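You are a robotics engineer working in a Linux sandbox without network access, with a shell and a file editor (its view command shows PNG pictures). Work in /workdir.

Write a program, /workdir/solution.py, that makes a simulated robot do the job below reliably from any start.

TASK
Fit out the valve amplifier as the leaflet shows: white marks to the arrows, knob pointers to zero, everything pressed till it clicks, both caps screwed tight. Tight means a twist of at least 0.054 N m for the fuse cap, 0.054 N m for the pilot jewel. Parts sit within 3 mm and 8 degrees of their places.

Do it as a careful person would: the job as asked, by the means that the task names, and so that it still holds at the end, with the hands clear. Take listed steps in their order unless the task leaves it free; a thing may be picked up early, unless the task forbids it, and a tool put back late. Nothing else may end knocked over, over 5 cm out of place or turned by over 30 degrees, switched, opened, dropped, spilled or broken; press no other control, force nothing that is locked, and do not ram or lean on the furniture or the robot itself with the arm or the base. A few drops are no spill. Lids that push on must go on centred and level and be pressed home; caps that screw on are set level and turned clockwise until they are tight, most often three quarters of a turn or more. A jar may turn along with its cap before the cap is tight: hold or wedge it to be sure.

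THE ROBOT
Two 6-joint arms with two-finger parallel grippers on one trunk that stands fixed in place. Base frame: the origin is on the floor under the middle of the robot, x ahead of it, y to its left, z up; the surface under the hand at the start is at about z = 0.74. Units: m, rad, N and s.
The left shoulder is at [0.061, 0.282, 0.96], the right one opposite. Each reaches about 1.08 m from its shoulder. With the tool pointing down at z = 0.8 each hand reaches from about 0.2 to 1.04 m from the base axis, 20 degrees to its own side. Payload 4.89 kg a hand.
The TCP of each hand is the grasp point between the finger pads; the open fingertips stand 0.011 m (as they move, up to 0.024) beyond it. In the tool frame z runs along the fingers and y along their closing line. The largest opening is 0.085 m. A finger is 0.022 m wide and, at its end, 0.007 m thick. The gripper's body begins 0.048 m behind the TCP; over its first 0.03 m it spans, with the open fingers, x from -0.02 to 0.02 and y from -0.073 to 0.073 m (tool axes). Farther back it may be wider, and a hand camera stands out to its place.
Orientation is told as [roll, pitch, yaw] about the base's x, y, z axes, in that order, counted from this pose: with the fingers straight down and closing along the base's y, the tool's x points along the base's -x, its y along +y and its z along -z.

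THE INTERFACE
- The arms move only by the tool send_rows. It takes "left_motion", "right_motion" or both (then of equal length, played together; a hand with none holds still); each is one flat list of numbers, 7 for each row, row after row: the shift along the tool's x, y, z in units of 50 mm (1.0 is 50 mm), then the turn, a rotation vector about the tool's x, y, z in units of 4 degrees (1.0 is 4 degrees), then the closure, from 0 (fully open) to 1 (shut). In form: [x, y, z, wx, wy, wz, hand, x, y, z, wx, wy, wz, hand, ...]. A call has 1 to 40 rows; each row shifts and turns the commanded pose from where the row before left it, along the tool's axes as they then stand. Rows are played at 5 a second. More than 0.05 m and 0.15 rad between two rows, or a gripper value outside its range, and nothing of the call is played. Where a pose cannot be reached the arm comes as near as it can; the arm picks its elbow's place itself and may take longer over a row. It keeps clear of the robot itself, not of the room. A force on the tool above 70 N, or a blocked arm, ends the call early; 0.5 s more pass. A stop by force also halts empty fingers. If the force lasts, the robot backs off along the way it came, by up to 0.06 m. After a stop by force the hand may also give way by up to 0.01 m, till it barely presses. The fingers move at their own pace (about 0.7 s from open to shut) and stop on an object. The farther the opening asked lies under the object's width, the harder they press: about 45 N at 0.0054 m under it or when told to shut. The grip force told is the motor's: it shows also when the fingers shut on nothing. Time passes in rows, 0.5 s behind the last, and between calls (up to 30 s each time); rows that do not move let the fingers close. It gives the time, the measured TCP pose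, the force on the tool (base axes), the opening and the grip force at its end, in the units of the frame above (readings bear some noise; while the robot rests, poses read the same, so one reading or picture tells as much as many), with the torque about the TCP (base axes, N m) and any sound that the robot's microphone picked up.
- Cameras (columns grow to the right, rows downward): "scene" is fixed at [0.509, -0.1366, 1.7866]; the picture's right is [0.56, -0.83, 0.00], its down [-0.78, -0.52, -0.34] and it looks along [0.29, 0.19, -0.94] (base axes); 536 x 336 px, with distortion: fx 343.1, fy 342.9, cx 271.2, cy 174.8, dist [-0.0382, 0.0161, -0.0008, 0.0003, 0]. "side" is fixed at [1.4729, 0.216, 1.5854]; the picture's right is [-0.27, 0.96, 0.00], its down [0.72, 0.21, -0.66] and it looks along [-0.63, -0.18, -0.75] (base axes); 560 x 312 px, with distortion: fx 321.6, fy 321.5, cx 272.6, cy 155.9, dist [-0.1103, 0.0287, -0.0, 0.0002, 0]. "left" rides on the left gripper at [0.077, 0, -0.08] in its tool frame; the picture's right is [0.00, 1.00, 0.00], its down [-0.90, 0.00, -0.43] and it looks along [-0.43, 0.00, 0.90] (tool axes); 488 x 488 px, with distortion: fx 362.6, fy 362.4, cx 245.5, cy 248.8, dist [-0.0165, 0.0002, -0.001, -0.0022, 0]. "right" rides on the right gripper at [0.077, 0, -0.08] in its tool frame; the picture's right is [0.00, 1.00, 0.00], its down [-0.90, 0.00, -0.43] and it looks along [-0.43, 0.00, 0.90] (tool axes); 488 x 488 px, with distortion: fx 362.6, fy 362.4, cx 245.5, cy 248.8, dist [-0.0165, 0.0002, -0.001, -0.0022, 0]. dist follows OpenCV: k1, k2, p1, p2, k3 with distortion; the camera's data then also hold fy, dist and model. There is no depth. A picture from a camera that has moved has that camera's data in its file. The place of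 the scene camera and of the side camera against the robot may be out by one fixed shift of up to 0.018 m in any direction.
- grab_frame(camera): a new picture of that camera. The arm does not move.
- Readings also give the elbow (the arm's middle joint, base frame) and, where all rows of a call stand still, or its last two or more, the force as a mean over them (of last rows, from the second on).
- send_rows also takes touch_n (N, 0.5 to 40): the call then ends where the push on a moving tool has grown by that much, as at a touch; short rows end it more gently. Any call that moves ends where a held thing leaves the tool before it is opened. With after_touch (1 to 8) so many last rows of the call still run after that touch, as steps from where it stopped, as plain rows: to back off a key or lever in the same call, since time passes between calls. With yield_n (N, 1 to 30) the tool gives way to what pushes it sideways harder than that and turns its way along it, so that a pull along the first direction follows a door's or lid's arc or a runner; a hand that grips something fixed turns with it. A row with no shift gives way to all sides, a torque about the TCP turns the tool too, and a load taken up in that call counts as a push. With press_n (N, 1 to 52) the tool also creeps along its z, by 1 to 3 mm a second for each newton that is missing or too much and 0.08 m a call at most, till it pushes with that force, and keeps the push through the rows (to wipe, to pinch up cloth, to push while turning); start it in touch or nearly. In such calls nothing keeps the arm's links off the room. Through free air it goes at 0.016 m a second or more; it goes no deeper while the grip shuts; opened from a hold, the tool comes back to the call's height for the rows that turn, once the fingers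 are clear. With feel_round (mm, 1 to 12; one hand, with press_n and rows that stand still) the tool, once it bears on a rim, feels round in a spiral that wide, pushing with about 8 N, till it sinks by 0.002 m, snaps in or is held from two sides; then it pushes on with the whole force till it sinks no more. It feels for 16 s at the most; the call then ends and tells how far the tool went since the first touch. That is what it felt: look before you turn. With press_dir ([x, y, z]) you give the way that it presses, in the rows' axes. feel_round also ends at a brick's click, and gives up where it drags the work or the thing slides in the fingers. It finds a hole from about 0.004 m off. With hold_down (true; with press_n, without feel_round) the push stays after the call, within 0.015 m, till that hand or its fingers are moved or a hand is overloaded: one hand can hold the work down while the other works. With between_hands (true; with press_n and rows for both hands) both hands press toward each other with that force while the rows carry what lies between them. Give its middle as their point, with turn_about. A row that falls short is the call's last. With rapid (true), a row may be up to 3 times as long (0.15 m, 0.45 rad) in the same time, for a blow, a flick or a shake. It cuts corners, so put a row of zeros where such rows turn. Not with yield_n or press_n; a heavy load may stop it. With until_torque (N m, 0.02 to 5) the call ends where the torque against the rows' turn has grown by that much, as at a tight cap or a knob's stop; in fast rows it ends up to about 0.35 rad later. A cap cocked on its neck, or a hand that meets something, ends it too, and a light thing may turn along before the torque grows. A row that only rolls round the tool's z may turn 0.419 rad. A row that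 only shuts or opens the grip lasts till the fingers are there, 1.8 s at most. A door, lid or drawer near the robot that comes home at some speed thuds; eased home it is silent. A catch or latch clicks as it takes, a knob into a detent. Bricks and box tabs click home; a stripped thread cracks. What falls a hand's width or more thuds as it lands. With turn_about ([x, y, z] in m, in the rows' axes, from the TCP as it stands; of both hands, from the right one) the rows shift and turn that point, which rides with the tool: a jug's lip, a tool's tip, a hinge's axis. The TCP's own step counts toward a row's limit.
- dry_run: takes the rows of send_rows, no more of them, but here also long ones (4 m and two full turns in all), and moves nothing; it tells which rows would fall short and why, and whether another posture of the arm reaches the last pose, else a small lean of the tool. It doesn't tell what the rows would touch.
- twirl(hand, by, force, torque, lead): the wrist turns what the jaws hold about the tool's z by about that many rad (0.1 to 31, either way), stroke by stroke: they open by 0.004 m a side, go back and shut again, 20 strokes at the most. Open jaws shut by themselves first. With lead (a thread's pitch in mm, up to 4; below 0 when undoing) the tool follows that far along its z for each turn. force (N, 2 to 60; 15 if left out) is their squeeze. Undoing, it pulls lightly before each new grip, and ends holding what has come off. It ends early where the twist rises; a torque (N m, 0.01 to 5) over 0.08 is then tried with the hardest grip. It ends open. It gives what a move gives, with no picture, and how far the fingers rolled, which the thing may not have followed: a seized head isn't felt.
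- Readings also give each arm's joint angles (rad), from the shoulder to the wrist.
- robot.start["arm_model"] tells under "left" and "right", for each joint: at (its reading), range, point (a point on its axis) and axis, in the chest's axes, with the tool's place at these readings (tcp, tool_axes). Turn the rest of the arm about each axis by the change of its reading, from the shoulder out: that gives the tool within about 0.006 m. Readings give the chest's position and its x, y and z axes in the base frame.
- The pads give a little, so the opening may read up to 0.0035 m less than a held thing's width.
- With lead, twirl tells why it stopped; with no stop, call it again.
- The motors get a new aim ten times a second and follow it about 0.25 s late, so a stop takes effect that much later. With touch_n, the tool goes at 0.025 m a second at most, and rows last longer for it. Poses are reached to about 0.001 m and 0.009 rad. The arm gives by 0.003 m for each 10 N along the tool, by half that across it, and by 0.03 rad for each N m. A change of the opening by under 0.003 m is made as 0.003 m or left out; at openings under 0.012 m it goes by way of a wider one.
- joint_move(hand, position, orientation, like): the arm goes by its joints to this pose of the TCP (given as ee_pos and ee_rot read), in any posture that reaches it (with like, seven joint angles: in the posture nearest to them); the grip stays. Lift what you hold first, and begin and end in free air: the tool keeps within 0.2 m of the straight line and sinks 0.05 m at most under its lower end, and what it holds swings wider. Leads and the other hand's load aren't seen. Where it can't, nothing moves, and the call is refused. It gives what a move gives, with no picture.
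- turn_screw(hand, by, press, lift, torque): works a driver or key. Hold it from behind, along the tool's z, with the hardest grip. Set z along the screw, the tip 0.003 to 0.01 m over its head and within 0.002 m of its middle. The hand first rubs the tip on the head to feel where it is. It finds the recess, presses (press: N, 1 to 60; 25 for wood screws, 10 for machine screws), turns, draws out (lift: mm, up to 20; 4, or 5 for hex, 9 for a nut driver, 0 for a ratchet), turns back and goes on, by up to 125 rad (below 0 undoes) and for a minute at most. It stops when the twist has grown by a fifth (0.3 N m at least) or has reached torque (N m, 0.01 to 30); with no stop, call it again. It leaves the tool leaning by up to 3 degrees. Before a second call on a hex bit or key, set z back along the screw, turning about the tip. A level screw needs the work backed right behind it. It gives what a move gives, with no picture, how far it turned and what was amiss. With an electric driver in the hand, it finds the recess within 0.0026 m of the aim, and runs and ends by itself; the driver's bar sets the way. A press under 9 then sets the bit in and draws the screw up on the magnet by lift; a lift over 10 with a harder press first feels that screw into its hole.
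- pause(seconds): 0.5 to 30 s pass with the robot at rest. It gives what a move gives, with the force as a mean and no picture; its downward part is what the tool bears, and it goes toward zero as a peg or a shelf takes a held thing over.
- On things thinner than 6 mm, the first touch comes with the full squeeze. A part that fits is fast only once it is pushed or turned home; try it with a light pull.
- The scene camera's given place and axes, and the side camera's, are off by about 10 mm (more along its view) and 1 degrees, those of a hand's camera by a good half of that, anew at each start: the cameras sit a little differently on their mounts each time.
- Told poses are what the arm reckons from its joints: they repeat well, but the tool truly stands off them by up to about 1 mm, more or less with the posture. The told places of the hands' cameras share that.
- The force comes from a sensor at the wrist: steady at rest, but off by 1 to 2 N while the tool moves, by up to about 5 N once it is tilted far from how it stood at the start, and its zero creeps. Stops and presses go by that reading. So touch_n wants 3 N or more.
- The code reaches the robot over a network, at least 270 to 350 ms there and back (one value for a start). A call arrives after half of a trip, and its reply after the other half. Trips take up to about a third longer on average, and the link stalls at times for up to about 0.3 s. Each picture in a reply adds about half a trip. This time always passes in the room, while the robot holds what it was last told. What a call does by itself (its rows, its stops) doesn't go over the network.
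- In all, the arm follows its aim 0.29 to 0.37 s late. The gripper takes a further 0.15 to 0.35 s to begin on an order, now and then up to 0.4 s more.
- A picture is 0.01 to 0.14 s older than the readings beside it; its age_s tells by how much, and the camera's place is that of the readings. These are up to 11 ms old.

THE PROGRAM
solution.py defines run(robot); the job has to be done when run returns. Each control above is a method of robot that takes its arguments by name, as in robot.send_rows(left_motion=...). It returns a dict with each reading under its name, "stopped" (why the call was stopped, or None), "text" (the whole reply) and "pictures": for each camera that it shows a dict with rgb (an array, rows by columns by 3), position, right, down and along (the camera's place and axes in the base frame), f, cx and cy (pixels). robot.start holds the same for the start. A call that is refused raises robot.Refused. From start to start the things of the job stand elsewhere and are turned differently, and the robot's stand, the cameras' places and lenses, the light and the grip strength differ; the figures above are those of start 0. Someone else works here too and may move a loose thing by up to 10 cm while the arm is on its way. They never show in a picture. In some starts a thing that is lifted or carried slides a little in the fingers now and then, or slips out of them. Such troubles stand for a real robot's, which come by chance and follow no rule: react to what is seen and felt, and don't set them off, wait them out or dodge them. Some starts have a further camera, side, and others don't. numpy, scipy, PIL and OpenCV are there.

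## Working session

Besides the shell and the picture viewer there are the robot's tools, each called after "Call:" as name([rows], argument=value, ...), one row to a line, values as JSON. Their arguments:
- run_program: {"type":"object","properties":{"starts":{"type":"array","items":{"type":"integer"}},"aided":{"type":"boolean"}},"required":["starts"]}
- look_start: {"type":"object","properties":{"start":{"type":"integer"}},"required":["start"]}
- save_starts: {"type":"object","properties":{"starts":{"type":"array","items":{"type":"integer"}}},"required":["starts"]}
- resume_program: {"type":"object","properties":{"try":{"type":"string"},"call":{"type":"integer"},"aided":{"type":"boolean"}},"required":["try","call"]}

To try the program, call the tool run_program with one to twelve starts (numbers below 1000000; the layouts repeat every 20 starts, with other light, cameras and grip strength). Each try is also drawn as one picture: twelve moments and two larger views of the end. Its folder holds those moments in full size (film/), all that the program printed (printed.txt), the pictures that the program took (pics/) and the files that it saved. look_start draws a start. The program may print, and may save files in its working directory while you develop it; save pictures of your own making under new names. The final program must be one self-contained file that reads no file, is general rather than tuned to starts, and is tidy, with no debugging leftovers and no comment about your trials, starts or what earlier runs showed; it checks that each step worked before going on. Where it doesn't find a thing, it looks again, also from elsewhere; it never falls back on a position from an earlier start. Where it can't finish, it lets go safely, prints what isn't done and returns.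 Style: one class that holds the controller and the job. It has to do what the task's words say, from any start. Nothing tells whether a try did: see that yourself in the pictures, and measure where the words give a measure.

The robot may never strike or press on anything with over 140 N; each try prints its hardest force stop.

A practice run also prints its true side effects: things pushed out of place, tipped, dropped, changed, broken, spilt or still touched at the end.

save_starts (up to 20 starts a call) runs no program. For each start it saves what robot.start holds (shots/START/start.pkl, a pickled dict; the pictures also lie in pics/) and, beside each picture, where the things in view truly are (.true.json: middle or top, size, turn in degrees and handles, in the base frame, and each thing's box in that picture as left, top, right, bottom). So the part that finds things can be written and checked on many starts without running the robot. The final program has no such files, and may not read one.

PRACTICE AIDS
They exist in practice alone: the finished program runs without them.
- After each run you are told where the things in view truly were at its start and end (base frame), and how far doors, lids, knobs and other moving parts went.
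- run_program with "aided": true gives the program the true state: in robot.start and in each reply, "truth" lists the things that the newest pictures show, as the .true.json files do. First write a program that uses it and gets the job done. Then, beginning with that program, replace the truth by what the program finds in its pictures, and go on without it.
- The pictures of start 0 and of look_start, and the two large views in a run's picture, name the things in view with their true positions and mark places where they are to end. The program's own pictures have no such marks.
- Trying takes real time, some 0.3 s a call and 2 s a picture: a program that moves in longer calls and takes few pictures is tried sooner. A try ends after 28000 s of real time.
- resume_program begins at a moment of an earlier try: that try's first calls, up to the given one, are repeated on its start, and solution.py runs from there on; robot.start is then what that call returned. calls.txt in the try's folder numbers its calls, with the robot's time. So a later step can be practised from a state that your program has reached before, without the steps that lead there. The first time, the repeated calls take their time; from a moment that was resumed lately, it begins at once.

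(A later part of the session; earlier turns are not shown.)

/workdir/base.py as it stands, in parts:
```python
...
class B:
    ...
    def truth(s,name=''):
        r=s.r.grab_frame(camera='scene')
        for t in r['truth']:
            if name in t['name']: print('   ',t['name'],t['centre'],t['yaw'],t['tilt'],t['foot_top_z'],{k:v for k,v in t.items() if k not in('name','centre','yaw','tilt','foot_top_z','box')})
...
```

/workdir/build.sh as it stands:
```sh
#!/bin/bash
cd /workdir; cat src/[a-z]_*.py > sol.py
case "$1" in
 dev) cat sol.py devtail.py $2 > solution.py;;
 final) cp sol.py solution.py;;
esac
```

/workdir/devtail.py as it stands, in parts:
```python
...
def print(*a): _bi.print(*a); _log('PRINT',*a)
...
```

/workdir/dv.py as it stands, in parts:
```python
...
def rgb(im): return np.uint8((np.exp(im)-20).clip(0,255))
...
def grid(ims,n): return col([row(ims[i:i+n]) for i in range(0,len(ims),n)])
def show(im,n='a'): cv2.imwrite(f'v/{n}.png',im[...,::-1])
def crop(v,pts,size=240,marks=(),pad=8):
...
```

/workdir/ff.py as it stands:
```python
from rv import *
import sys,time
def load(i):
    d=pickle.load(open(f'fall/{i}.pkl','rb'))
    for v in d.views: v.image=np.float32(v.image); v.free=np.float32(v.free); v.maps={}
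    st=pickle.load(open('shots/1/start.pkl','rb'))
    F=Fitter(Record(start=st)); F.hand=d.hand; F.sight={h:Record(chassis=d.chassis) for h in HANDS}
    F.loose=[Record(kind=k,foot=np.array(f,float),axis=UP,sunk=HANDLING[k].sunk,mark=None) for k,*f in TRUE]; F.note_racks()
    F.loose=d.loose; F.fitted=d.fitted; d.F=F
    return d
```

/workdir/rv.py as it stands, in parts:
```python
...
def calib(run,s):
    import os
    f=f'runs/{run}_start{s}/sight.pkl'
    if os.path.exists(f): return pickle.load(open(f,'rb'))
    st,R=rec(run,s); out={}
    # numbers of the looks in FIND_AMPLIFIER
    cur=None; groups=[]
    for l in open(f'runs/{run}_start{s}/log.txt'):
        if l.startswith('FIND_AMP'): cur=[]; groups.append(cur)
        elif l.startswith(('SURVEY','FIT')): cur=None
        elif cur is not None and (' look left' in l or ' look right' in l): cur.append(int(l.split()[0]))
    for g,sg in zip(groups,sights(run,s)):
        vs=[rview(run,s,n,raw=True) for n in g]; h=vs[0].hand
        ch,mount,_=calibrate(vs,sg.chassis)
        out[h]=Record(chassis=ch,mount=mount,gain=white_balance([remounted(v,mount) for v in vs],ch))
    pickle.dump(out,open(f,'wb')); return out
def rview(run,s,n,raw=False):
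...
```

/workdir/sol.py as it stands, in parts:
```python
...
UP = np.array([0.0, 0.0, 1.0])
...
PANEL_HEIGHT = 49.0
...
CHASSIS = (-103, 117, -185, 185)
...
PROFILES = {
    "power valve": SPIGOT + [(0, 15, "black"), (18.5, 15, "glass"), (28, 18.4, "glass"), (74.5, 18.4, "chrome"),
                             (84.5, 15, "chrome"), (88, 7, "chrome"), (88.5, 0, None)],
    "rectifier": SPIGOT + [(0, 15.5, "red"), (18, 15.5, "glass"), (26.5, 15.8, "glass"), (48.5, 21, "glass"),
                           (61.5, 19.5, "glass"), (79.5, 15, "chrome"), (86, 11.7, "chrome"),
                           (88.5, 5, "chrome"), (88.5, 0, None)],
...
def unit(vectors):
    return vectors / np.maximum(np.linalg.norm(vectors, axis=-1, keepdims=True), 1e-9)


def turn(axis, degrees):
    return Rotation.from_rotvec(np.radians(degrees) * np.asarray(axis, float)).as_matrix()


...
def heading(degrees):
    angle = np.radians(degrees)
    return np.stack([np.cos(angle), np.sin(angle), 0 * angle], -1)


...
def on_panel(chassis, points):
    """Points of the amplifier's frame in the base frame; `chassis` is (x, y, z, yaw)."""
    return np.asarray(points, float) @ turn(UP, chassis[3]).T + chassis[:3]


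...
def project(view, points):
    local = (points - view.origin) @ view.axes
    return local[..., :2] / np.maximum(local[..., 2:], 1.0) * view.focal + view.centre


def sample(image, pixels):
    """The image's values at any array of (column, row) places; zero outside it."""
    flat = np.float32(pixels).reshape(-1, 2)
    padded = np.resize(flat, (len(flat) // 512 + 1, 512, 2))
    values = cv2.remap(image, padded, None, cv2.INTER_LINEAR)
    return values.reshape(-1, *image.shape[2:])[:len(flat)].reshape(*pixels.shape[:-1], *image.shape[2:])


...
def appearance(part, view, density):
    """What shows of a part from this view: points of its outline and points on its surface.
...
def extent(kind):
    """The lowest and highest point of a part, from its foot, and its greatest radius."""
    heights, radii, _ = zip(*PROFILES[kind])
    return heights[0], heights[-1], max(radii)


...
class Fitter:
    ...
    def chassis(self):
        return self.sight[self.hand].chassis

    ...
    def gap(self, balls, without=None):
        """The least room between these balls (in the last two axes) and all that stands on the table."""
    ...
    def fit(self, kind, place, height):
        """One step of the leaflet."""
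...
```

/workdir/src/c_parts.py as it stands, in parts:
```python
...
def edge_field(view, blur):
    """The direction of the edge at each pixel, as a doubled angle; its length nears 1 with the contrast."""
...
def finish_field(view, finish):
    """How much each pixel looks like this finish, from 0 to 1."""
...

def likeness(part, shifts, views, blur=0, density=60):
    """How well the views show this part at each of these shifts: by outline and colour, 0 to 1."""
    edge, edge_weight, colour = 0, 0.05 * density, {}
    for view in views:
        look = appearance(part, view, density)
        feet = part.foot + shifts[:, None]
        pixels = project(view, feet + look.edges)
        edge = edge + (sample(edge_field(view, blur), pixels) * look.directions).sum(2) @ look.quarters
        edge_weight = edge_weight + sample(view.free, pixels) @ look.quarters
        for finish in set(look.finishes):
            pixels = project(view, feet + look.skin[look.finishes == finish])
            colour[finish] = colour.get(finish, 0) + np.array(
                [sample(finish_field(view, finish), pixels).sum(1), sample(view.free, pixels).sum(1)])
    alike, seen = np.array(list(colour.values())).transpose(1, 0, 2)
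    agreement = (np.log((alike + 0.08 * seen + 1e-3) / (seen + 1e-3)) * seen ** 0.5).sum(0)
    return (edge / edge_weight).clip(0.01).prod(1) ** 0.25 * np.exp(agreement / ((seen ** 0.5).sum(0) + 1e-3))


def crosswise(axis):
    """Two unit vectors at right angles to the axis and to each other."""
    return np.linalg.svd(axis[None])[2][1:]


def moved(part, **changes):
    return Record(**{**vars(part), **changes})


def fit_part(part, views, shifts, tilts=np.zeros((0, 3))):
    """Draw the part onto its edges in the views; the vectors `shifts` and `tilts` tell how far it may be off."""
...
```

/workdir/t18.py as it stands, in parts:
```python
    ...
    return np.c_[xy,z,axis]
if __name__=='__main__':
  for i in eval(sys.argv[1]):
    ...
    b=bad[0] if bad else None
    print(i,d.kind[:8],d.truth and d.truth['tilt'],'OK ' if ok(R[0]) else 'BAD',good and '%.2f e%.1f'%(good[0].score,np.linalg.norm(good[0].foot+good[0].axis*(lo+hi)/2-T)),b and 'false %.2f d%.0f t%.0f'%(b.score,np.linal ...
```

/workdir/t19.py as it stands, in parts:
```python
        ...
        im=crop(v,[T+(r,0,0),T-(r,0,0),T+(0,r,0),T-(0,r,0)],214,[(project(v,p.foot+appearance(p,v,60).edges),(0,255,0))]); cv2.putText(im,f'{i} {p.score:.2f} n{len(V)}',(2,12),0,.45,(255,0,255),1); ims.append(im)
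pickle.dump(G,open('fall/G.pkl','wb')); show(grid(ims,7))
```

View /workdir/v/a.png

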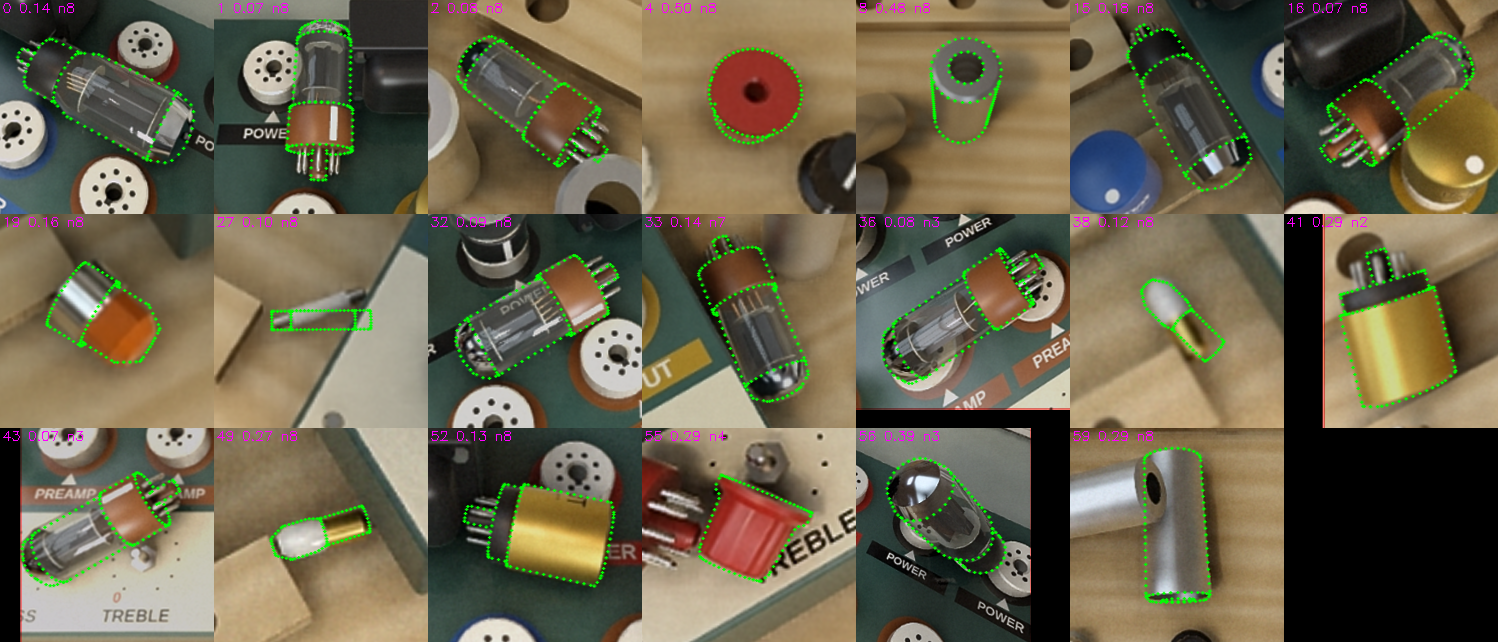

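```bash
cd /workdir; python3 - <<'E'
p='src/c_parts.py'; s=open(p).read()
old=s[s.index('    alike, seen = np.array(list(colour.values()))'):s.index('def crosswise')]
new='''    alike, seen = np.array(list(colour.values())).transpose(1, 2, 0)
    return blend((edge / (edge_weight + 0.03 * density)).clip(0.02), edge_weight) \\
        * blend(alike / (seen + 1e-3) + 0.08, seen)


'''
s=s.replace(old,new).replace("edge, edge_weight, colour = 0, 0.05 * density, {}","edge, edge_weight, colour = 0, 0, {}")
s=s.replace('''def likeness(''','''def blend(values, counts):
    """The geometric mean of each row, in which values that rest on few points count less."""
    weights = np.sqrt(counts) + 1e-3
    return np.exp((np.log(values) * weights).sum(1) / weights.sum(1))


def likeness(''')
open(p,'w').write(s)
E
./build.sh
cat > t24.py <<'E'
from ff import *
G=pickle.load(open('fall/G.pkl','rb'))
BINS=12
def line_field(view,spread):
    """For each of BINS directions, the strongest short line of that direction within `spread` pixels."""
    if ('line',spread) not in view.maps:
        maps=[]
        for angle in np.arange(BINS)*np.pi/BINS:
            stroke=np.zeros((9,9),np.float32)
            for k in np.linspace(-4,4,17): stroke[int(round(4+k*np.sin(angle))),int(round(4+k*np.cos(angle)))]+=1/17
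            along=edge_field(view,0)@np.float32([np.cos(2*angle),np.sin(2*angle)])
            maps.append(cv2.dilate(cv2.filter2D(along,-1,stroke),cv2.getStructuringElement(cv2.MORPH_ELLIPSE,(2*spread+1,)*2)))
        view.maps['line',spread]=np.vstack(maps).clip(0)
    return view.maps['line',spread]
def strike_out(view,parts):
    for p in parts:
        pts=[p.foot+h*p.axis+r*(heading(np.arange(0,360.,30))[:,:2]@crosswise(p.axis)) for h,r,_ in PROFILES[p.kind] if h>=p.sunk]
        hull=cv2.convexHull(np.int32(project(view,np.concatenate(pts)).clip(-999,1999)))
        cv2.fillConvexPoly(view.free,hull,0); cv2.polylines(view.free,[hull],True,0,3)
    view.maps={}
def rough(kind,poses,views,spread,parts=False):
    profile=PROFILES[kind]
    levels,widths=np.array([v[:2] for v in profile],float).T
    heights=levels[-1]*(np.arange(5)+0.5)/5
    radii=np.float32(np.interp(heights,levels,widths)); finishes=[profile[k-1][2] for k in np.searchsorted(levels,heights)]
    off=np.float32(heights-levels[-1]/2)
    middle,axis=poses[:,:3],poses[:,3:]
    edge=colour=seen=0
    for view in views:
        sight=unit(middle-view.origin); centre=np.float32(project(view,middle))
        along=np.float32(project(view,middle+axis)-centre); across=np.float32(project(view,middle+unit(np.cross(axis,sight)))-centre)
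        slant=np.float32((axis*sight).sum(1,keepdims=True))
        bulge=unit(along)*np.linalg.norm(across,axis=1,keepdims=True)*slant
        spine=centre+np.multiply.outer(off,along); limbs=np.multiply.outer(radii,across)
        k=np.round(np.arctan2(across[:,1],across[:,0])/np.pi*BINS); H=view.free.shape[0]
        page=lambda k: np.float32(np.multiply.outer(k%BINS,(0,H)))
        inside=lambda p: p.clip(0,H-1)
        ends=np.array([centre+side*(along*levels[-1]/2+bulge*np.sign(slant)*r) for side,r in ((-1,radii[0]),(1,0.8*radii[-1]))])
        field=line_field(view,spread)
        edge=edge+np.array([sample(field,inside(p)+page(kk)).mean(0) for p,kk in ((spine+limbs,k+BINS//2),(spine-limbs,k+BINS//2),(ends[:1],k),(ends[1:],k))])
        colour=colour+np.array([sample(finish_field(view,f),p+r*bulge) for f,p,r in zip(finishes,spine,radii)])
        seen=seen+sample(view.free,spine).mean(0)
    e=np.log(edge/(seen+0.7)+0.05); c=np.log(colour/(seen+0.7)+0.08)
    if parts: return np.exp(e).T,np.exp(c).T
    return np.float32([.35,.35,.15,.15])@e+0.6*c.mean(0)
def guesses(F,kind,c,reach,n):
    random=np.random.default_rng(0); _,high,radius=extent(kind)
    axis=unit(random.normal(size=(n,3))*np.array([(1,1,1),(1,1,0.1),(1,1,0.1),(1,1,1),(0.05,0.05,1)])[np.arange(n)%5])
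    xy=c[:2]+random.uniform(-1,1,(n,2))*reach
    x,y,_=((np.c_[xy,np.zeros(n)]-F.chassis[:3])@turn(UP,F.chassis[3])).T
    on=(x>CHASSIS[0])&(x<CHASSIS[1])&(y>CHASSIS[2])&(y<CHASSIS[3])
    z=F.board+PANEL_HEIGHT*on+abs(axis[:,2])*high/2+np.hypot(axis[:,0],axis[:,1])*radius+random.uniform(-10,18,n)
    return np.c_[xy,z,axis]
def prep(i):
    d=load(i); F=d.F
    known=[p for p in F.loose+F.fitted if fit_part(p,d.views,np.eye(3)).score>0.1]
    known+=[G[j] for j in range(max(i-5,0),i) if j in G and any(np.linalg.norm(np.array(c_)-G[j].foot-G[j].axis*extent(G[j].kind)[1]/2)<15 for k,c_ in d.old)]
    for v in d.views: strike_out(v,known)
    return d
if __name__=='__main__':
  for i in eval(sys.argv[1]):
    if i not in G: continue
    d=prep(i); F=d.F; t=time.time(); V=d.views; p=G[i]; hi=extent(d.kind)[1]
    c=np.mean([v.tcp for v in V],0)+(20,0,0); T=np.r_[p.foot+p.axis*hi/2,p.axis]
    P=guesses(F,d.kind,c,180,100000); rng=np.random.default_rng(1)
    Q=T+rng.normal(size=(50,6))*(2,2,4,3/hi*2,3/hi*2,6/hi*2); Q[0]=T; Q[:,3:]=unit(Q[:,3:])
    far=np.linalg.norm(P[:,:3]-T[:3],axis=1)>25; out=[]
    for sp in (2,4):
        S=np.concatenate([rough(d.kind,b,V,sp) for b in np.array_split(P[far],10)]); q=rough(d.kind,Q,V,sp)
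        out.append('sp%d true %.2f rank %d medrank %d best %.2f'%(sp,q[0],(S>q[0]).sum(),(S>np.median(q)).sum(),S.max()))
    print(i,d.kind[:7],d.truth['tilt'],*out,'L %.2f'%likeness(moved(p,sunk=0),np.zeros((1,3)),V)[0],'%.0fs'%(time.time()-t),flush=True)
E
(python3 t24.py "range(0,61,2)" > o1.txt &  python3 t24.py "range(1,61,2)" > o2.txt; wait); sort -n o1.txt o2.txt | sed 's/true //g; s/medrank/m/g; s/rank/r/g; s/best/b/g'
```

```text
0 power v 90 sp2 -0.93 r 85 m 115 b 0.64 sp4 -0.71 r 239 m 300 b 0.97 L 0.28 2s
1 preamp  82 sp2 -1.18 r 252 m 398 b 0.60 sp4 -0.94 r 471 m 603 b 0.94 L 0.13 2s
2 preamp  93 sp2 -0.94 r 161 m 250 b 0.70 sp4 -0.84 r 361 m 398 b 0.97 L 0.17 2s
3 bulb 0 sp2 -0.96 r 2 m 19 b 0.22 sp4 -0.87 r 5 m 32 b 0.44 L 0.46 2s
4 red kno 180 sp2 -0.99 r 14 m 29 b -0.38 sp4 -0.85 r 27 m 76 b -0.05 L 0.50 2s
5 power v 92 sp2 -1.12 r 503 m 779 b 0.58 sp4 -0.89 r 1318 m 1849 b 0.88 L 0.18 2s
6 shield 127 sp2 -0.67 r 167 m 278 b 1.06 sp4 -0.57 r 300 m 461 b 1.34 L 0.60 2s
7 shield 26 sp2 -1.07 r 534 m 1253 b 0.87 sp4 -0.91 r 1114 m 1878 b 1.20 L 0.38 2s
8 shield 0 sp2 -0.96 r 227 m 521 b 0.40 sp4 -0.81 r 570 m 986 b 0.80 L 0.46 2s
9 red kno 0 sp2 -0.63 r 6 m 22 b -0.15 sp4 -0.55 r 14 m 49 b 0.01 L 0.47 2s
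10 power v 92 sp2 -1.26 r 1888 m 2273 b 1.10 sp4 -0.94 r 2551 m 2907 b 1.44 L 0.15 2s
12 can 90 sp2 -0.98 r 7 m 13 b -0.67 sp4 -0.75 r 19 m 33 b -0.35 L 0.28 2s
13 can 11 sp2 -0.70 r 3 m 13 b -0.57 sp4 -0.57 r 16 m 27 b -0.11 L 0.46 2s
14 fuse ca 0 sp2 -0.44 r 19 m 38 b 1.08 sp4 -0.42 r 34 m 58 b 1.40 L 0.66 2s
15 power v 89 sp2 -1.09 r 404 m 689 b 0.73 sp4 -0.89 r 1611 m 1740 b 1.10 L 0.17 2s
16 preamp  95 sp2 -0.84 r 98 m 176 b 0.17 sp4 -0.71 r 227 m 303 b 0.48 L 0.26 2s
17 shield 0 sp2 -0.90 r 109 m 255 b 0.18 sp4 -0.77 r 380 m 616 b 0.52 L 0.42 2s
18 shield 90 sp2 -0.64 r 86 m 175 b 0.97 sp4 -0.53 r 240 m 457 b 1.18 L 0.41 2s
19 jewel 92 sp2 -0.99 r 92 m 125 b 0.72 sp4 -0.88 r 162 m 204 b 0.96 L 0.14 2s
20 preamp  95 sp2 -1.16 r 236 m 443 b 0.19 sp4 -1.05 r 813 m 916 b 0.51 L 0.20 2s
21 shield 0 sp2 -0.77 r 116 m 363 b 0.57 sp4 -0.65 r 376 m 678 b 0.90 L 0.44 2s
22 bulb 87 sp2 -0.85 r 1 m 2 b 0.02 sp4 -0.73 r 3 m 4 b 0.20 L 0.30 2s
23 jewel 92 sp2 -1.09 r 82 m 160 b 0.89 sp4 -0.97 r 187 m 313 b 1.19 L 0.28 2s
24 fuse ca 0 sp2 -0.65 r 22 m 49 b 0.84 sp4 -0.63 r 46 m 72 b 1.13 L 0.55 2s
25 input t 90 sp2 -1.82 r 457 m 657 b -0.05 sp4 -1.34 r 348 m 556 b 0.36 L 0.17 2s
26 shield 90 sp2 -0.65 r 32 m 73 b -0.03 sp4 -0.61 r 216 m 313 b 0.42 L 0.37 2s
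27 fuse 90 sp2 -1.46 r 111 m 508 b -0.33 sp4 -1.27 r 417 m 1028 b -0.03 L 0.09 2s
28 fuse ca 88 sp2 -0.56 r 9 m 11 b 1.02 sp4 -0.54 r 20 m 22 b 1.38 L 0.58 2s
31 input t 165 sp2 -0.66 r 9 m 76 b -0.23 sp4 -0.57 r 32 m 108 b -0.10 L 0.38 2s
32 preamp  95 sp2 -0.95 r 69 m 190 b 0.01 sp4 -0.88 r 253 m 420 b 0.31 L 0.16 2s
33 preamp  93 sp2 -0.91 r 82 m 121 b 0.30 sp4 -0.76 r 191 m 236 b 0.71 L 0.17 2s
34 preamp  71 sp2 -1.00 r 120 m 166 b 0.41 sp4 -0.78 r 188 m 273 b 0.81 L 0.26 2s
35 shield 0 sp2 -0.98 r 144 m 563 b 0.53 sp4 -0.82 r 465 m 914 b 0.88 L 0.50 2s
36 preamp  92 sp2 -1.11 r 177 m 324 b 0.39 sp4 -0.92 r 359 m 451 b 0.74 L 0.16 2s
37 shield 90 sp2 -0.75 r 52 m 77 b 0.02 sp4 -0.61 r 128 m 169 b 0.37 L 0.36 2s
38 bulb 87 sp2 -0.95 r 1 m 6 b -0.06 sp4 -0.80 r 4 m 15 b 0.14 L 0.14 2s
39 jewel 0 sp2 -1.00 r 71 m 107 b 0.73 sp4 -0.91 r 140 m 181 b 1.12 L 0.24 2s
40 fuse ca 0 sp2 -0.79 r 30 m 61 b 0.98 sp4 -0.74 r 66 m 100 b 1.24 L 0.44 2s
41 input t 111 sp2 -0.49 r 7 m 23 b -0.26 sp4 -0.27 r 9 m 28 b -0.02 L 0.32 2s
42 can 44 sp2 -0.96 r 15 m 22 b -0.61 sp4 -0.87 r 65 m 73 b -0.03 L 0.41 2s
43 preamp  95 sp2 -0.87 r 128 m 503 b 0.25 sp4 -0.61 r 262 m 640 b 0.61 L 0.12 2s
44 shield 0 sp2 -0.88 r 79 m 171 b 0.04 sp4 -0.76 r 248 m 351 b 0.66 L 0.43 2s
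45 bulb 87 sp2 -0.98 r 1 m 1 b -0.93 sp4 -0.84 r 7 m 9 b -0.26 L 0.29 2s
46 power v 90 sp2 -0.90 r 282 m 431 b 0.73 sp4 -0.70 r 944 m 1168 b 1.01 L 0.30 2s
47 rectifi 84 sp2 -0.91 r 410 m 442 b 0.91 sp4 -0.74 r 897 m 882 b 1.20 L 0.36 2s
48 input t 21 sp2 -0.64 r 11 m 48 b 0.15 sp4 -0.51 r 34 m 108 b 0.62 L 0.59 2s
49 bulb 87 sp2 -0.78 r 0 m 2 b -1.02 sp4 -0.66 r 1 m 5 b -0.54 L 0.29 2s
50 fuse 90 sp2 -0.76 r 1 m 2 b -0.35 sp4 -0.70 r 4 m 13 b -0.06 L 0.20 2s
52 input t 90 sp2 -0.85 r 22 m 121 b -0.19 sp4 -0.79 r 73 m 184 b 0.09 L 0.24 2s
53 shield 0 sp2 -0.89 r 97 m 370 b 0.28 sp4 -0.72 r 402 m 841 b 0.68 L 0.45 2s
54 fuse ca 0 sp2 -0.64 r 17 m 43 b 1.11 sp4 -0.62 r 33 m 65 b 1.37 L 0.60 2s
55 red kno 97 sp2 -0.88 r 22 m 157 b -0.21 sp4 -0.73 r 86 m 254 b -0.02 L 0.28 2s
56 power v 45 sp2 -0.70 r 43 m 172 b 0.51 sp4 -0.45 r 133 m 538 b 0.91 L 0.40 2s
59 shield 90 sp2 -0.81 r 135 m 296 b 0.37 sp4 -0.73 r 763 m 870 b 0.75 L 0.29 2s
60 fuse 0 sp2 -0.91 r 52 m 1046 b -0.62 sp4 -0.81 r 519 m 1417 b -0.21 L 0.30 2s
```

```bash
cd /workdir; python3 - <<'E'
s=open('t24.py').read()
s=s.replace("edge=edge+np.array([","w=sample(view.free,spine).mean(0)\n        edge=edge+w*np.array([").replace("seen=seen+sample(view.free,spine).mean(0)","seen=seen+w")
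s=s.replace("for sp in (2,4):","for sp in (3,):").replace("print(i,d.kind[:7]","B=P[far][S.argmax()]; print(i,d.kind[:7]").replace("'%.0fs'%(time.time()-t)","np.int32(B[:3]),'t%.0f'%np.degrees(np.arccos(B[5]))")
open('t24.py','w').write(s)
E
(python3 t24.py "range(0,61,2)" > o1.txt &  python3 t24.py "range(1,61,2)" > o2.txt; wait); sort -n o1.txt o2.txt | sed 's/sp3 true //g; s/medrank/m/g; s/rank/r/g; s/best/b/g' | awk '{for(i=1;i<=NF;i++) if($i=="m" && $(i+1)>8) print}'
```

```text
7 shield 26 -0.99 r 19 m 60 b -0.70 L 0.38 [ 923 -242  770] t87
8 shield 0 -0.89 r 7 m 37 b -0.75 L 0.46 [ 927 -240  769] t104
10 power v 92 -1.52 r 260 m 426 b -0.98 L 0.15 [925 279 765] t86
20 preamp  95 -1.27 r 4 m 10 b -1.07 L 0.20 [ 937 -181  765] t82
21 shield 0 -0.72 r 0 m 11 b -0.78 L 0.44 [ 925 -262  765] t94
25 input t 90 -2.63 r 6265 m 10371 b -1.78 L 0.17 [922 245 777] t128
27 fuse 90 -1.35 r 59 m 188 b -0.93 L 0.09 [739 190 804] t85
35 shield 0 -0.98 r 6 m 42 b -0.84 L 0.50 [ 917 -350  772] t85
36 preamp  92 -1.41 r 33 m 83 b -1.19 L 0.16 [ 937 -181  762] t82
43 preamp  95 -1.53 r 127 m 755 b -1.18 L 0.12 [ 903 -112  820] t92
53 shield 0 -0.81 r 4 m 23 b -0.74 L 0.45 [ 924 -261  765] t94
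56 power v 45 -1.06 r 2 m 24 b -1.04 L 0.40 [891 156 838] t131
59 shield 90 -0.77 r 7 m 11 b -0.65 L 0.29 [ 925 -260  766] t94
60 fuse 0 -0.86 r 0 m 57 b -1.00 L 0.30 [736 188 802] t85
```

```bash
cd /workdir; cat > t25.py <<'E'
from t24 import *
def search_fallen(kind, poses, views, vacant, count=8, keep=1000):
    random = np.random.default_rng(0)
    high = extent(kind)[1]
    scores = np.concatenate([rough(kind, batch, views, 3) for batch in np.array_split(poses, len(poses) // 10000)])
    poses = poses[np.argsort(-scores)[:5*keep]]
    poses = poses[vacant(poses)][:keep]
    for spread, size, kp in ((3, 4, 1), (3, 3,.6), (1, 2,.6), (1, 1.5,.6), (1, 1,1), (1, 0.6,1)):
        tries = poses + size * random.normal(size=(30, *poses.shape)) * np.repeat((1, 2 / high), 3)
        tries[0] = poses
        tries[..., 3:] = unit(tries[..., 3:])
        scores = rough(kind, tries.reshape(-1, 6), views, spread).reshape(30, -1)
        poses = tries[scores.argmax(0), np.arange(len(poses))][np.argsort(-scores.max(0))]
        poses = poses[vacant(poses)]
    fits = []
    while len(poses) and len(fits) < 2*count:
        middle, axis = np.split(poses[0], 2)
        poses = poses[(np.linalg.norm(poses[:, :3] - middle, axis=1) > 10) | (abs(poses[:, 3:] @ axis) < 0.9)]
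        for a in (axis,-axis):
            fits.append(fit_part(Record(kind=kind, foot=middle - high / 2 * a, axis=a, sunk=0, mark=None), views, np.vstack([1.5 * crosswise(a),4*a]), 150/high*crosswise(a)))
    return sorted(fits, key=lambda fit: -fit.score)
if __name__=='__main__':
  for i in eval(sys.argv[1]):
    d=prep(i); F=d.F; t=time.time(); V=d.views; lo,hi,r=extent(d.kind)
    c=np.mean([v.tcp for v in V],0)+(20,0,0)
    vac=lambda m:F.gap(np.c_[m[:,:3],np.zeros(len(m))][:,None])>0.6*r-9*(r<7)
    R=search_fallen(d.kind,guesses(F,d.kind,c,180,400000),V,vac,10)
    T=1000*np.array(d.truth['centre']) if d.truth else np.zeros(3)
    def ok(p): return np.linalg.norm(p.foot+p.axis*(lo+hi)/2-T)<6 and abs(np.degrees(np.arccos(p.axis[2]))-d.truth['tilt'])<15 and (i not in G or p.axis@G[i].axis>0) if d.truth else False
    good=[p for p in R if ok(p)]; bad=[p for p in R if not ok(p)]
    b=bad[0] if bad else None
    print(i,d.kind[:8],d.truth and d.truth['tilt'],'OK ' if ok(R[0]) else 'BAD',good and '%.2f e%.1f'%(good[0].score,np.linalg.norm(good[0].foot+good[0].axis*(lo+hi)/2-T)),b and 'false %.2f d%.0f t%.0f'%(b.score,np.linalg.norm(b.foot+b.axis*(lo+hi)/2-T),np.degrees(np.arccos(b.axis[2]))),'' if abs(T-c)[:2].max()<180 else 'OUT','%.0fs'%(time.time()-t),flush=True)
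    pickle.dump(R,open(f'fall/R{i}.pkl','wb'))
E
export OMP_NUM_THREADS=1 OPENBLAS_NUM_THREADS=1; (python3 t25.py "range(0,61,2)" > o1.txt &  python3 t25.py "range(1,61,2)" > o2.txt; wait); sort -n o1.txt o2.txt
```

```text
0 power va 90 OK  0.28 e1.1 false 0.24 d72 t34  9s
1 preamp v 82 BAD 0.11 e5.3 false 0.18 d135 t38  10s
2 preamp v 93 BAD [] false 0.19 d182 t13  10s
3 bulb 0 OK  0.47 e1.2 false 0.27 d7 t16  8s
4 red knob 180 OK  0.49 e3.5 false 0.48 d6 t138  8s
5 power va 92 BAD [] false 0.17 d277 t30  9s
6 shield 127 OK  0.60 e1.2 false 0.37 d2 t53  9s
7 shield 26 OK  0.29 e5.8 false 0.28 d7 t32  9s
8 shield 0 OK  0.44 e2.7 false 0.30 d2 t177  9s
9 red knob 0 OK  0.48 e1.4 false 0.35 d6 t133  9s
10 power va 92 BAD [] false 0.25 d62 t34 OUT 9s
11 input tr 90 BAD [] false 0.07 d140 t152 OUT 9s
12 can 90 OK  0.28 e0.9 false 0.17 d9 t115  10s
13 can 11 OK  0.48 e0.6 false 0.31 d8 t6  9s
14 fuse cap 0 OK  0.66 e0.8 false 0.66 d2 t179  8s
15 power va 89 BAD [] false 0.20 d216 t33  9s
16 preamp v 95 BAD 0.15 e3.8 false 0.16 d68 t32  10s
17 shield 0 OK  0.42 e2.0 false 0.29 d2 t176  9s
18 shield 90 BAD 0.37 e1.5 false 0.44 d1 t93  9s
19 jewel 92 OK  0.23 e3.0 false 0.21 d7 t13  9s
20 preamp v 95 BAD [] false 0.15 d149 t35  10s
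21 shield 0 OK  0.44 e1.2 false 0.36 d0 t179  9s
22 bulb 87 OK  0.29 e1.2 false 0.26 d2 t71  8s
23 jewel 92 OK  0.28 e0.7 false 0.15 d8 t92  9s
24 fuse cap 0 OK  0.55 e1.2 false 0.54 d2 t179  8s
25 input tr 90 BAD [] false 0.13 d14 t143 OUT 9s
26 shield 90 BAD 0.34 e1.8 false 0.36 d2 t88  10s
27 fuse 90 OK  0.31 e2.2 false 0.30 d119 t152  9s
28 fuse cap 88 OK  0.58 e1.7 false 0.55 d3 t98  8s
29 red knob None BAD [] false 0.47 d1115 t3 OUT 8s
30 black kn None BAD [] false 0.44 d1105 t2 OUT 8s
31 input tr 165 OK  0.38 e0.4 false 0.19 d8 t151  10s
32 preamp v 95 BAD 0.16 e0.8 false 0.21 d101 t15  10s
33 preamp v 93 OK  0.18 e1.8 false 0.16 d126 t29  10s
34 preamp v 71 OK  0.26 e0.9 false 0.19 d196 t13  9s
35 shield 0 BAD [] false 0.08 d103 t120  9s
36 preamp v 92 OK  0.16 e1.3 false 0.13 d37 t21  10s
37 shield 90 BAD 0.21 e3.8 false 0.23 d5 t81  9s
38 bulb 87 OK  0.18 e1.1 false 0.18 d7 t3  8s
39 jewel 0 OK  0.23 e2.6 false 0.21 d8 t17  9s
40 fuse cap 0 BAD 0.44 e0.8 false 0.46 d3 t177  8s
41 input tr 111 OK  0.30 e3.1 false 0.22 d7 t93 OUT 10s
42 can 44 OK  0.41 e1.6 false 0.18 d6 t62  9s
43 preamp v 95 BAD [] false 0.19 d61 t21  10s
44 shield 0 OK  0.43 e1.4 false 0.25 d1 t180  9s
45 bulb 87 OK  0.35 e1.4 false 0.28 d4 t43  8s
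46 power va 90 BAD [] false 0.19 d11 t71  9s
47 rectifie 84 OK  0.36 e1.9 false 0.20 d6 t65  9s
48 input tr 21 OK  0.59 e1.9 false 0.19 d5 t45  10s
49 bulb 87 OK  0.31 e3.1 false 0.24 d6 t56  8s
50 fuse 90 BAD 0.20 e2.1 false 0.26 d64 t152  8s
51 rectifie 84 BAD [] false 0.06 d303 t90 OUT 8s
52 input tr 90 OK  0.24 e1.8 false 0.18 d20 t91  7s
53 shield 0 OK  0.45 e1.3 false 0.29 d1 t180  7s
54 fuse cap 0 OK  0.60 e1.3 false 0.59 d2 t179  6s
55 red knob 97 OK  0.34 e1.6 false 0.16 d4 t20  7s
56 power va 45 BAD [] false 0.26 d8 t38  7s
57 power va 90 BAD [] false 0.31 d288 t95 OUT 7s
58 preamp v 93 BAD [] false 0.23 d76 t19  8s
59 shield 90 BAD 0.30 e1.6 false 0.37 d55 t63  7s
60 fuse 0 BAD 0.30 e0.4 false 0.31 d0 t179  8s
```

```bash
cd /workdir; cat > t26.py <<'E'
from t25 import *
ims=[]
def dec(p,V):
    e=0;w=0; col={}
    for v in V:
        L=appearance(p,v,60); px=project(v,p.foot+L.edges); e=e+(sample(edge_field(v,0),px)*L.directions).sum(1)@L.quarters; w=w+sample(v.free,px)@L.quarters
        for f in set(L.finishes):
            px=project(v,p.foot+L.skin[L.finishes==f]); ok=sample(v.free,px)>.9; col.setdefault(f,[]).append(np.c_[sample(finish_field(v,f),px),sample(v.image,px)@np.array([[1/3,1,0],[1/3,-1,1],[1/3,0,-1]])][ok])
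    return f"{e/(w+2)} {np.int32(w)} "+' '.join(f'{f}{len(np.concatenate(c))}:{np.concatenate(c)[:,0].mean():.2f}{np.median(np.concatenate(c)[:,1:],0)}' for f,c in col.items() if len(np.concatenate(c))>3)
for i in eval(sys.argv[1]):
    d=prep(i); R=pickle.load(open(f'fall/R{i}.pkl','rb')); hi=extent(d.kind)[1]
    for tag,p in (('T',moved(G[i],sunk=0)),('F',R[0])):
        T=p.foot+p.axis*hi/2; v=min(d.views,key=lambda v:np.linalg.norm(project(v,T)-(245,190))); r=hi/2+16
        im=crop(v,[T+(r,0,0),T-(r,0,0),T+(0,r,0),T-(0,r,0)],185,[(project(v,p.foot+appearance(p,v,60).edges),(0,255,0))]); cv2.putText(im,f'{i}{tag} {likeness(p,np.zeros((1,3)),d.views)[0]:.2f}',(2,12),0,.45,(255,0,255),1); ims.append(im)
        if tag=='T' or len(sys.argv)>2: print(i,tag,dec(p,d.views))
show(grid(ims,8))
E
python3 t26.py "(1,2,5,15,16,20,32,43,46,56,35,50)"
```

```text
1 T [ 0.32  0.3  -0.51  0.37] [256 304  49 305] glass197:0.72[4.45 0.01 0.07] chrome34:0.80[4.9  0.01 0.03] brown168:0.52[4.6  0.35 0.32] black60:0.09[4.26 0.35 0.36]
2 T [ 0.3   0.36 -0.35  0.28] [159 260  17 154] chrome30:0.35[4.4  0.04 0.23] brown141:0.60[4.52 0.34 0.33] glass115:0.82[4.63 0.03 0.09]
5 T [ 0.29  0.58 -0.35  0.28] [131 209  42 239] chrome25:0.78[4.61 0.05 0.09] glass194:0.63[4.55 0.   0.06] black97:0.66[4.08 0.03 0.04]
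15 T [0.29 0.33 0.4  0.23] [156 219  16 261] chrome60:0.40[4.5  0.07 0.09] glass218:0.66[4.46 0.02 0.09] black80:0.44[3.79 0.   0.03]
16 T [ 0.35  0.42 -0.12  0.47] [155 157  11 279] chrome59:0.69[4.56 0.06 0.12] brown74:0.58[4.16 0.38 0.33] glass154:0.81[4.51 0.03 0.09]
20 T [ 0.63  0.43 -0.26  0.35] [166 278  18 192] chrome53:0.19[ 3.56 -0.17  0.08] brown86:0.61[4.11 0.44 0.43] glass176:0.69[4.76 0.03 0.08]
32 T [ 0.33  0.43 -0.56  0.44] [231 287  42 286] chrome33:0.76[4.38 0.01 0.06] brown168:0.39[4.73 0.3  0.28] glass164:0.60[ 4.54 -0.02  0.05] black52:0.36[4.09 0.16 0.15]
43 T [ 0.55  0.37 -0.41  0.37] [101 121  40 124] chrome5:0.62[4.5  0.11 0.16] brown76:0.34[4.82 0.32 0.33] glass38:0.66[4.93 0.04 0.08] black40:0.26[4.07 0.21 0.2 ]
46 T [0.41 0.41 0.32 0.52] [ 65 145  45 148] chrome88:0.57[4.41 0.03 0.05] glass111:0.66[4.4  0.01 0.05] black18:0.62[4.13 0.03 0.06]
56 T [0.47 0.53 0.42 0.6 ] [ 62  69  32 131] chrome71:0.67[4.47 0.06 0.04] glass32:0.65[4.37 0.   0.08] black12:0.78[3.95 0.04 0.09]
35 T [0.54 0.52 0.63 0.41] [129 275  71 132] mirror185:0.95[4.97 0.12 0.22] steel124:0.91[5.02 0.02 0.06] black21:0.67[4.22 0.09 0.16]
50 T [-0.02  0.42  0.49  0.52] [110 217  25 217] mirror99:0.81[5.1  0.04 0.08] white156:0.84[5.49 0.02 0.04]
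```

View /workdir/v/a.png

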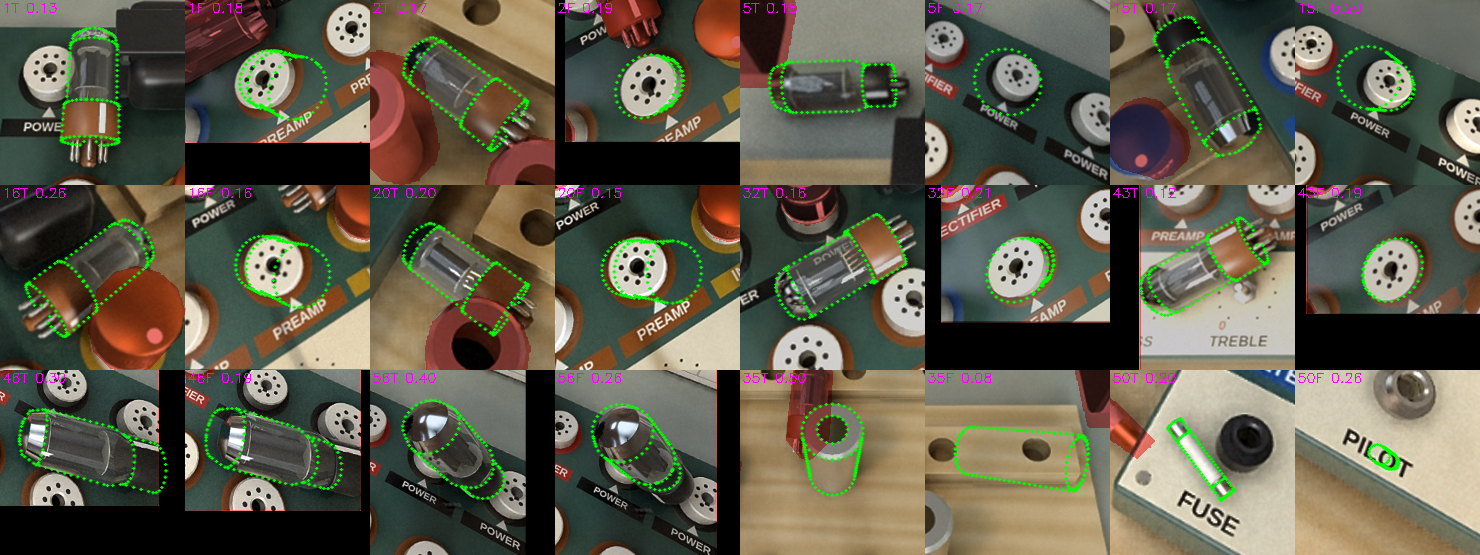

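```bash
cd /workdir; cat > t27.py <<'E'
from t25 import *
ims=[]
for i in (28,14,40,18,4,19):
    d=load(i); p=G[i]; hi=extent(d.kind)[1]; T=p.foot+p.axis*hi/2; r=hi/2+4
    V=sorted(d.views,key=lambda v:unit(v.origin-T)@p.axis)
    for v in (V[0],V[-1]): ims.append(crop(v,[T+(r,0,0),T-(r,0,0),T+(0,r,0),T-(0,r,0)],185))
for s in (103,104):
    L=open(f'runs/016_start{s}/log.txt').read().split('FIT fuse cap')[1].split('FIT')[0]
    n=[int(l.split()[0]) for l in L.split('\n') if ' look ' in l]
    for k in n[:2]:
        v=rview('016',s,k); T=np.array([690,370,765.]); r=16; ims.append(crop(v,[T+(r,0,0),T-(r,0,0),T+(0,r,0),T-(0,r,0)],185))
show(grid(ims,8))
E
python3 t27.py
```

```text
(no output)
```

View /workdir/v/a.png

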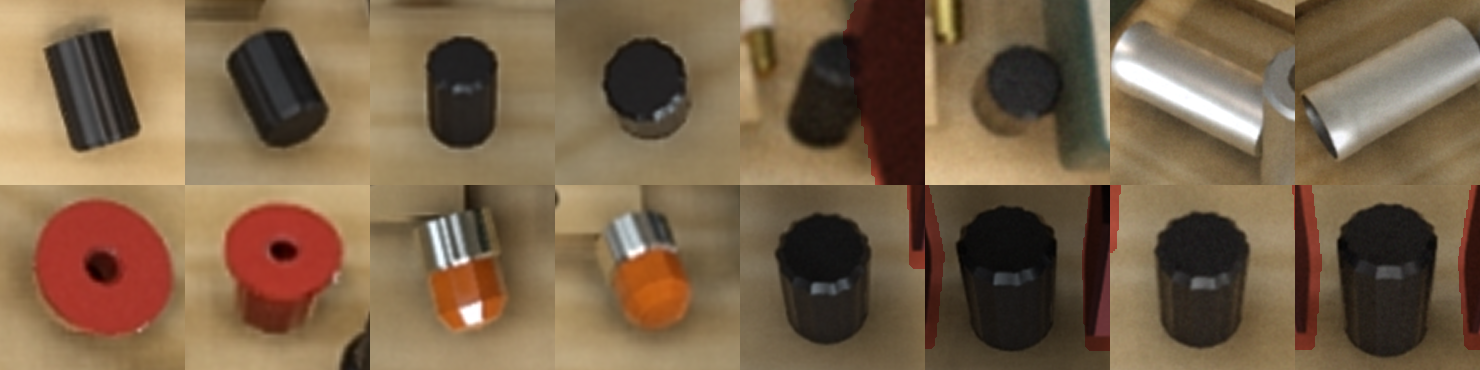

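```bash
cd /workdir; cat > t28.py <<'E'
from rv import *
ims=[]
L=open('runs/016_start103/log.txt').read().split('FIT ')[0]
n=[int(l.split()[0]) for l in L.split('\n') if ' look left' in l or ' look right' in l]
V=[rview('016',103,k) for k in n]; ch=calib('016',103)['left'].chassis; print(ch,len(V))
xs=np.arange(300,-280,-1.)*1.0; ys=np.arange(620,-620,-1.)
X=on_panel(ch,np.stack(np.broadcast_arrays(xs[:,None],ys[None],-49.),-1))
best=np.full(X.shape[:2],1e9); im=np.zeros(X.shape,np.float32)+3
for v in V:
    px=project(v,X); ok=sample(v.free,px)>.9; d=np.linalg.norm((X-v.origin)[...,:2],axis=-1)/(v.origin[2]-748)+1e9*~ok
    m=d<best; best[m]=d[m]; im[m]=sample(v.image,px)[m]
im=rgb(im).copy()
for x in range(-250,300,50): cv2.putText(im,str(x),(0,300-x+4),0,.4,(255,0,255),1); [cv2.circle(im,(620-y,300-x),1,(255,0,255),-1) for y in range(-600,601,50)]
for y in range(-600,601,100): cv2.putText(im,str(y),(620-y-12,575),0,.4,(255,0,255),1)
show(im)
E
python3 t28.py
```

```text
[837.2   21.51 797.65   0.01] 20
```

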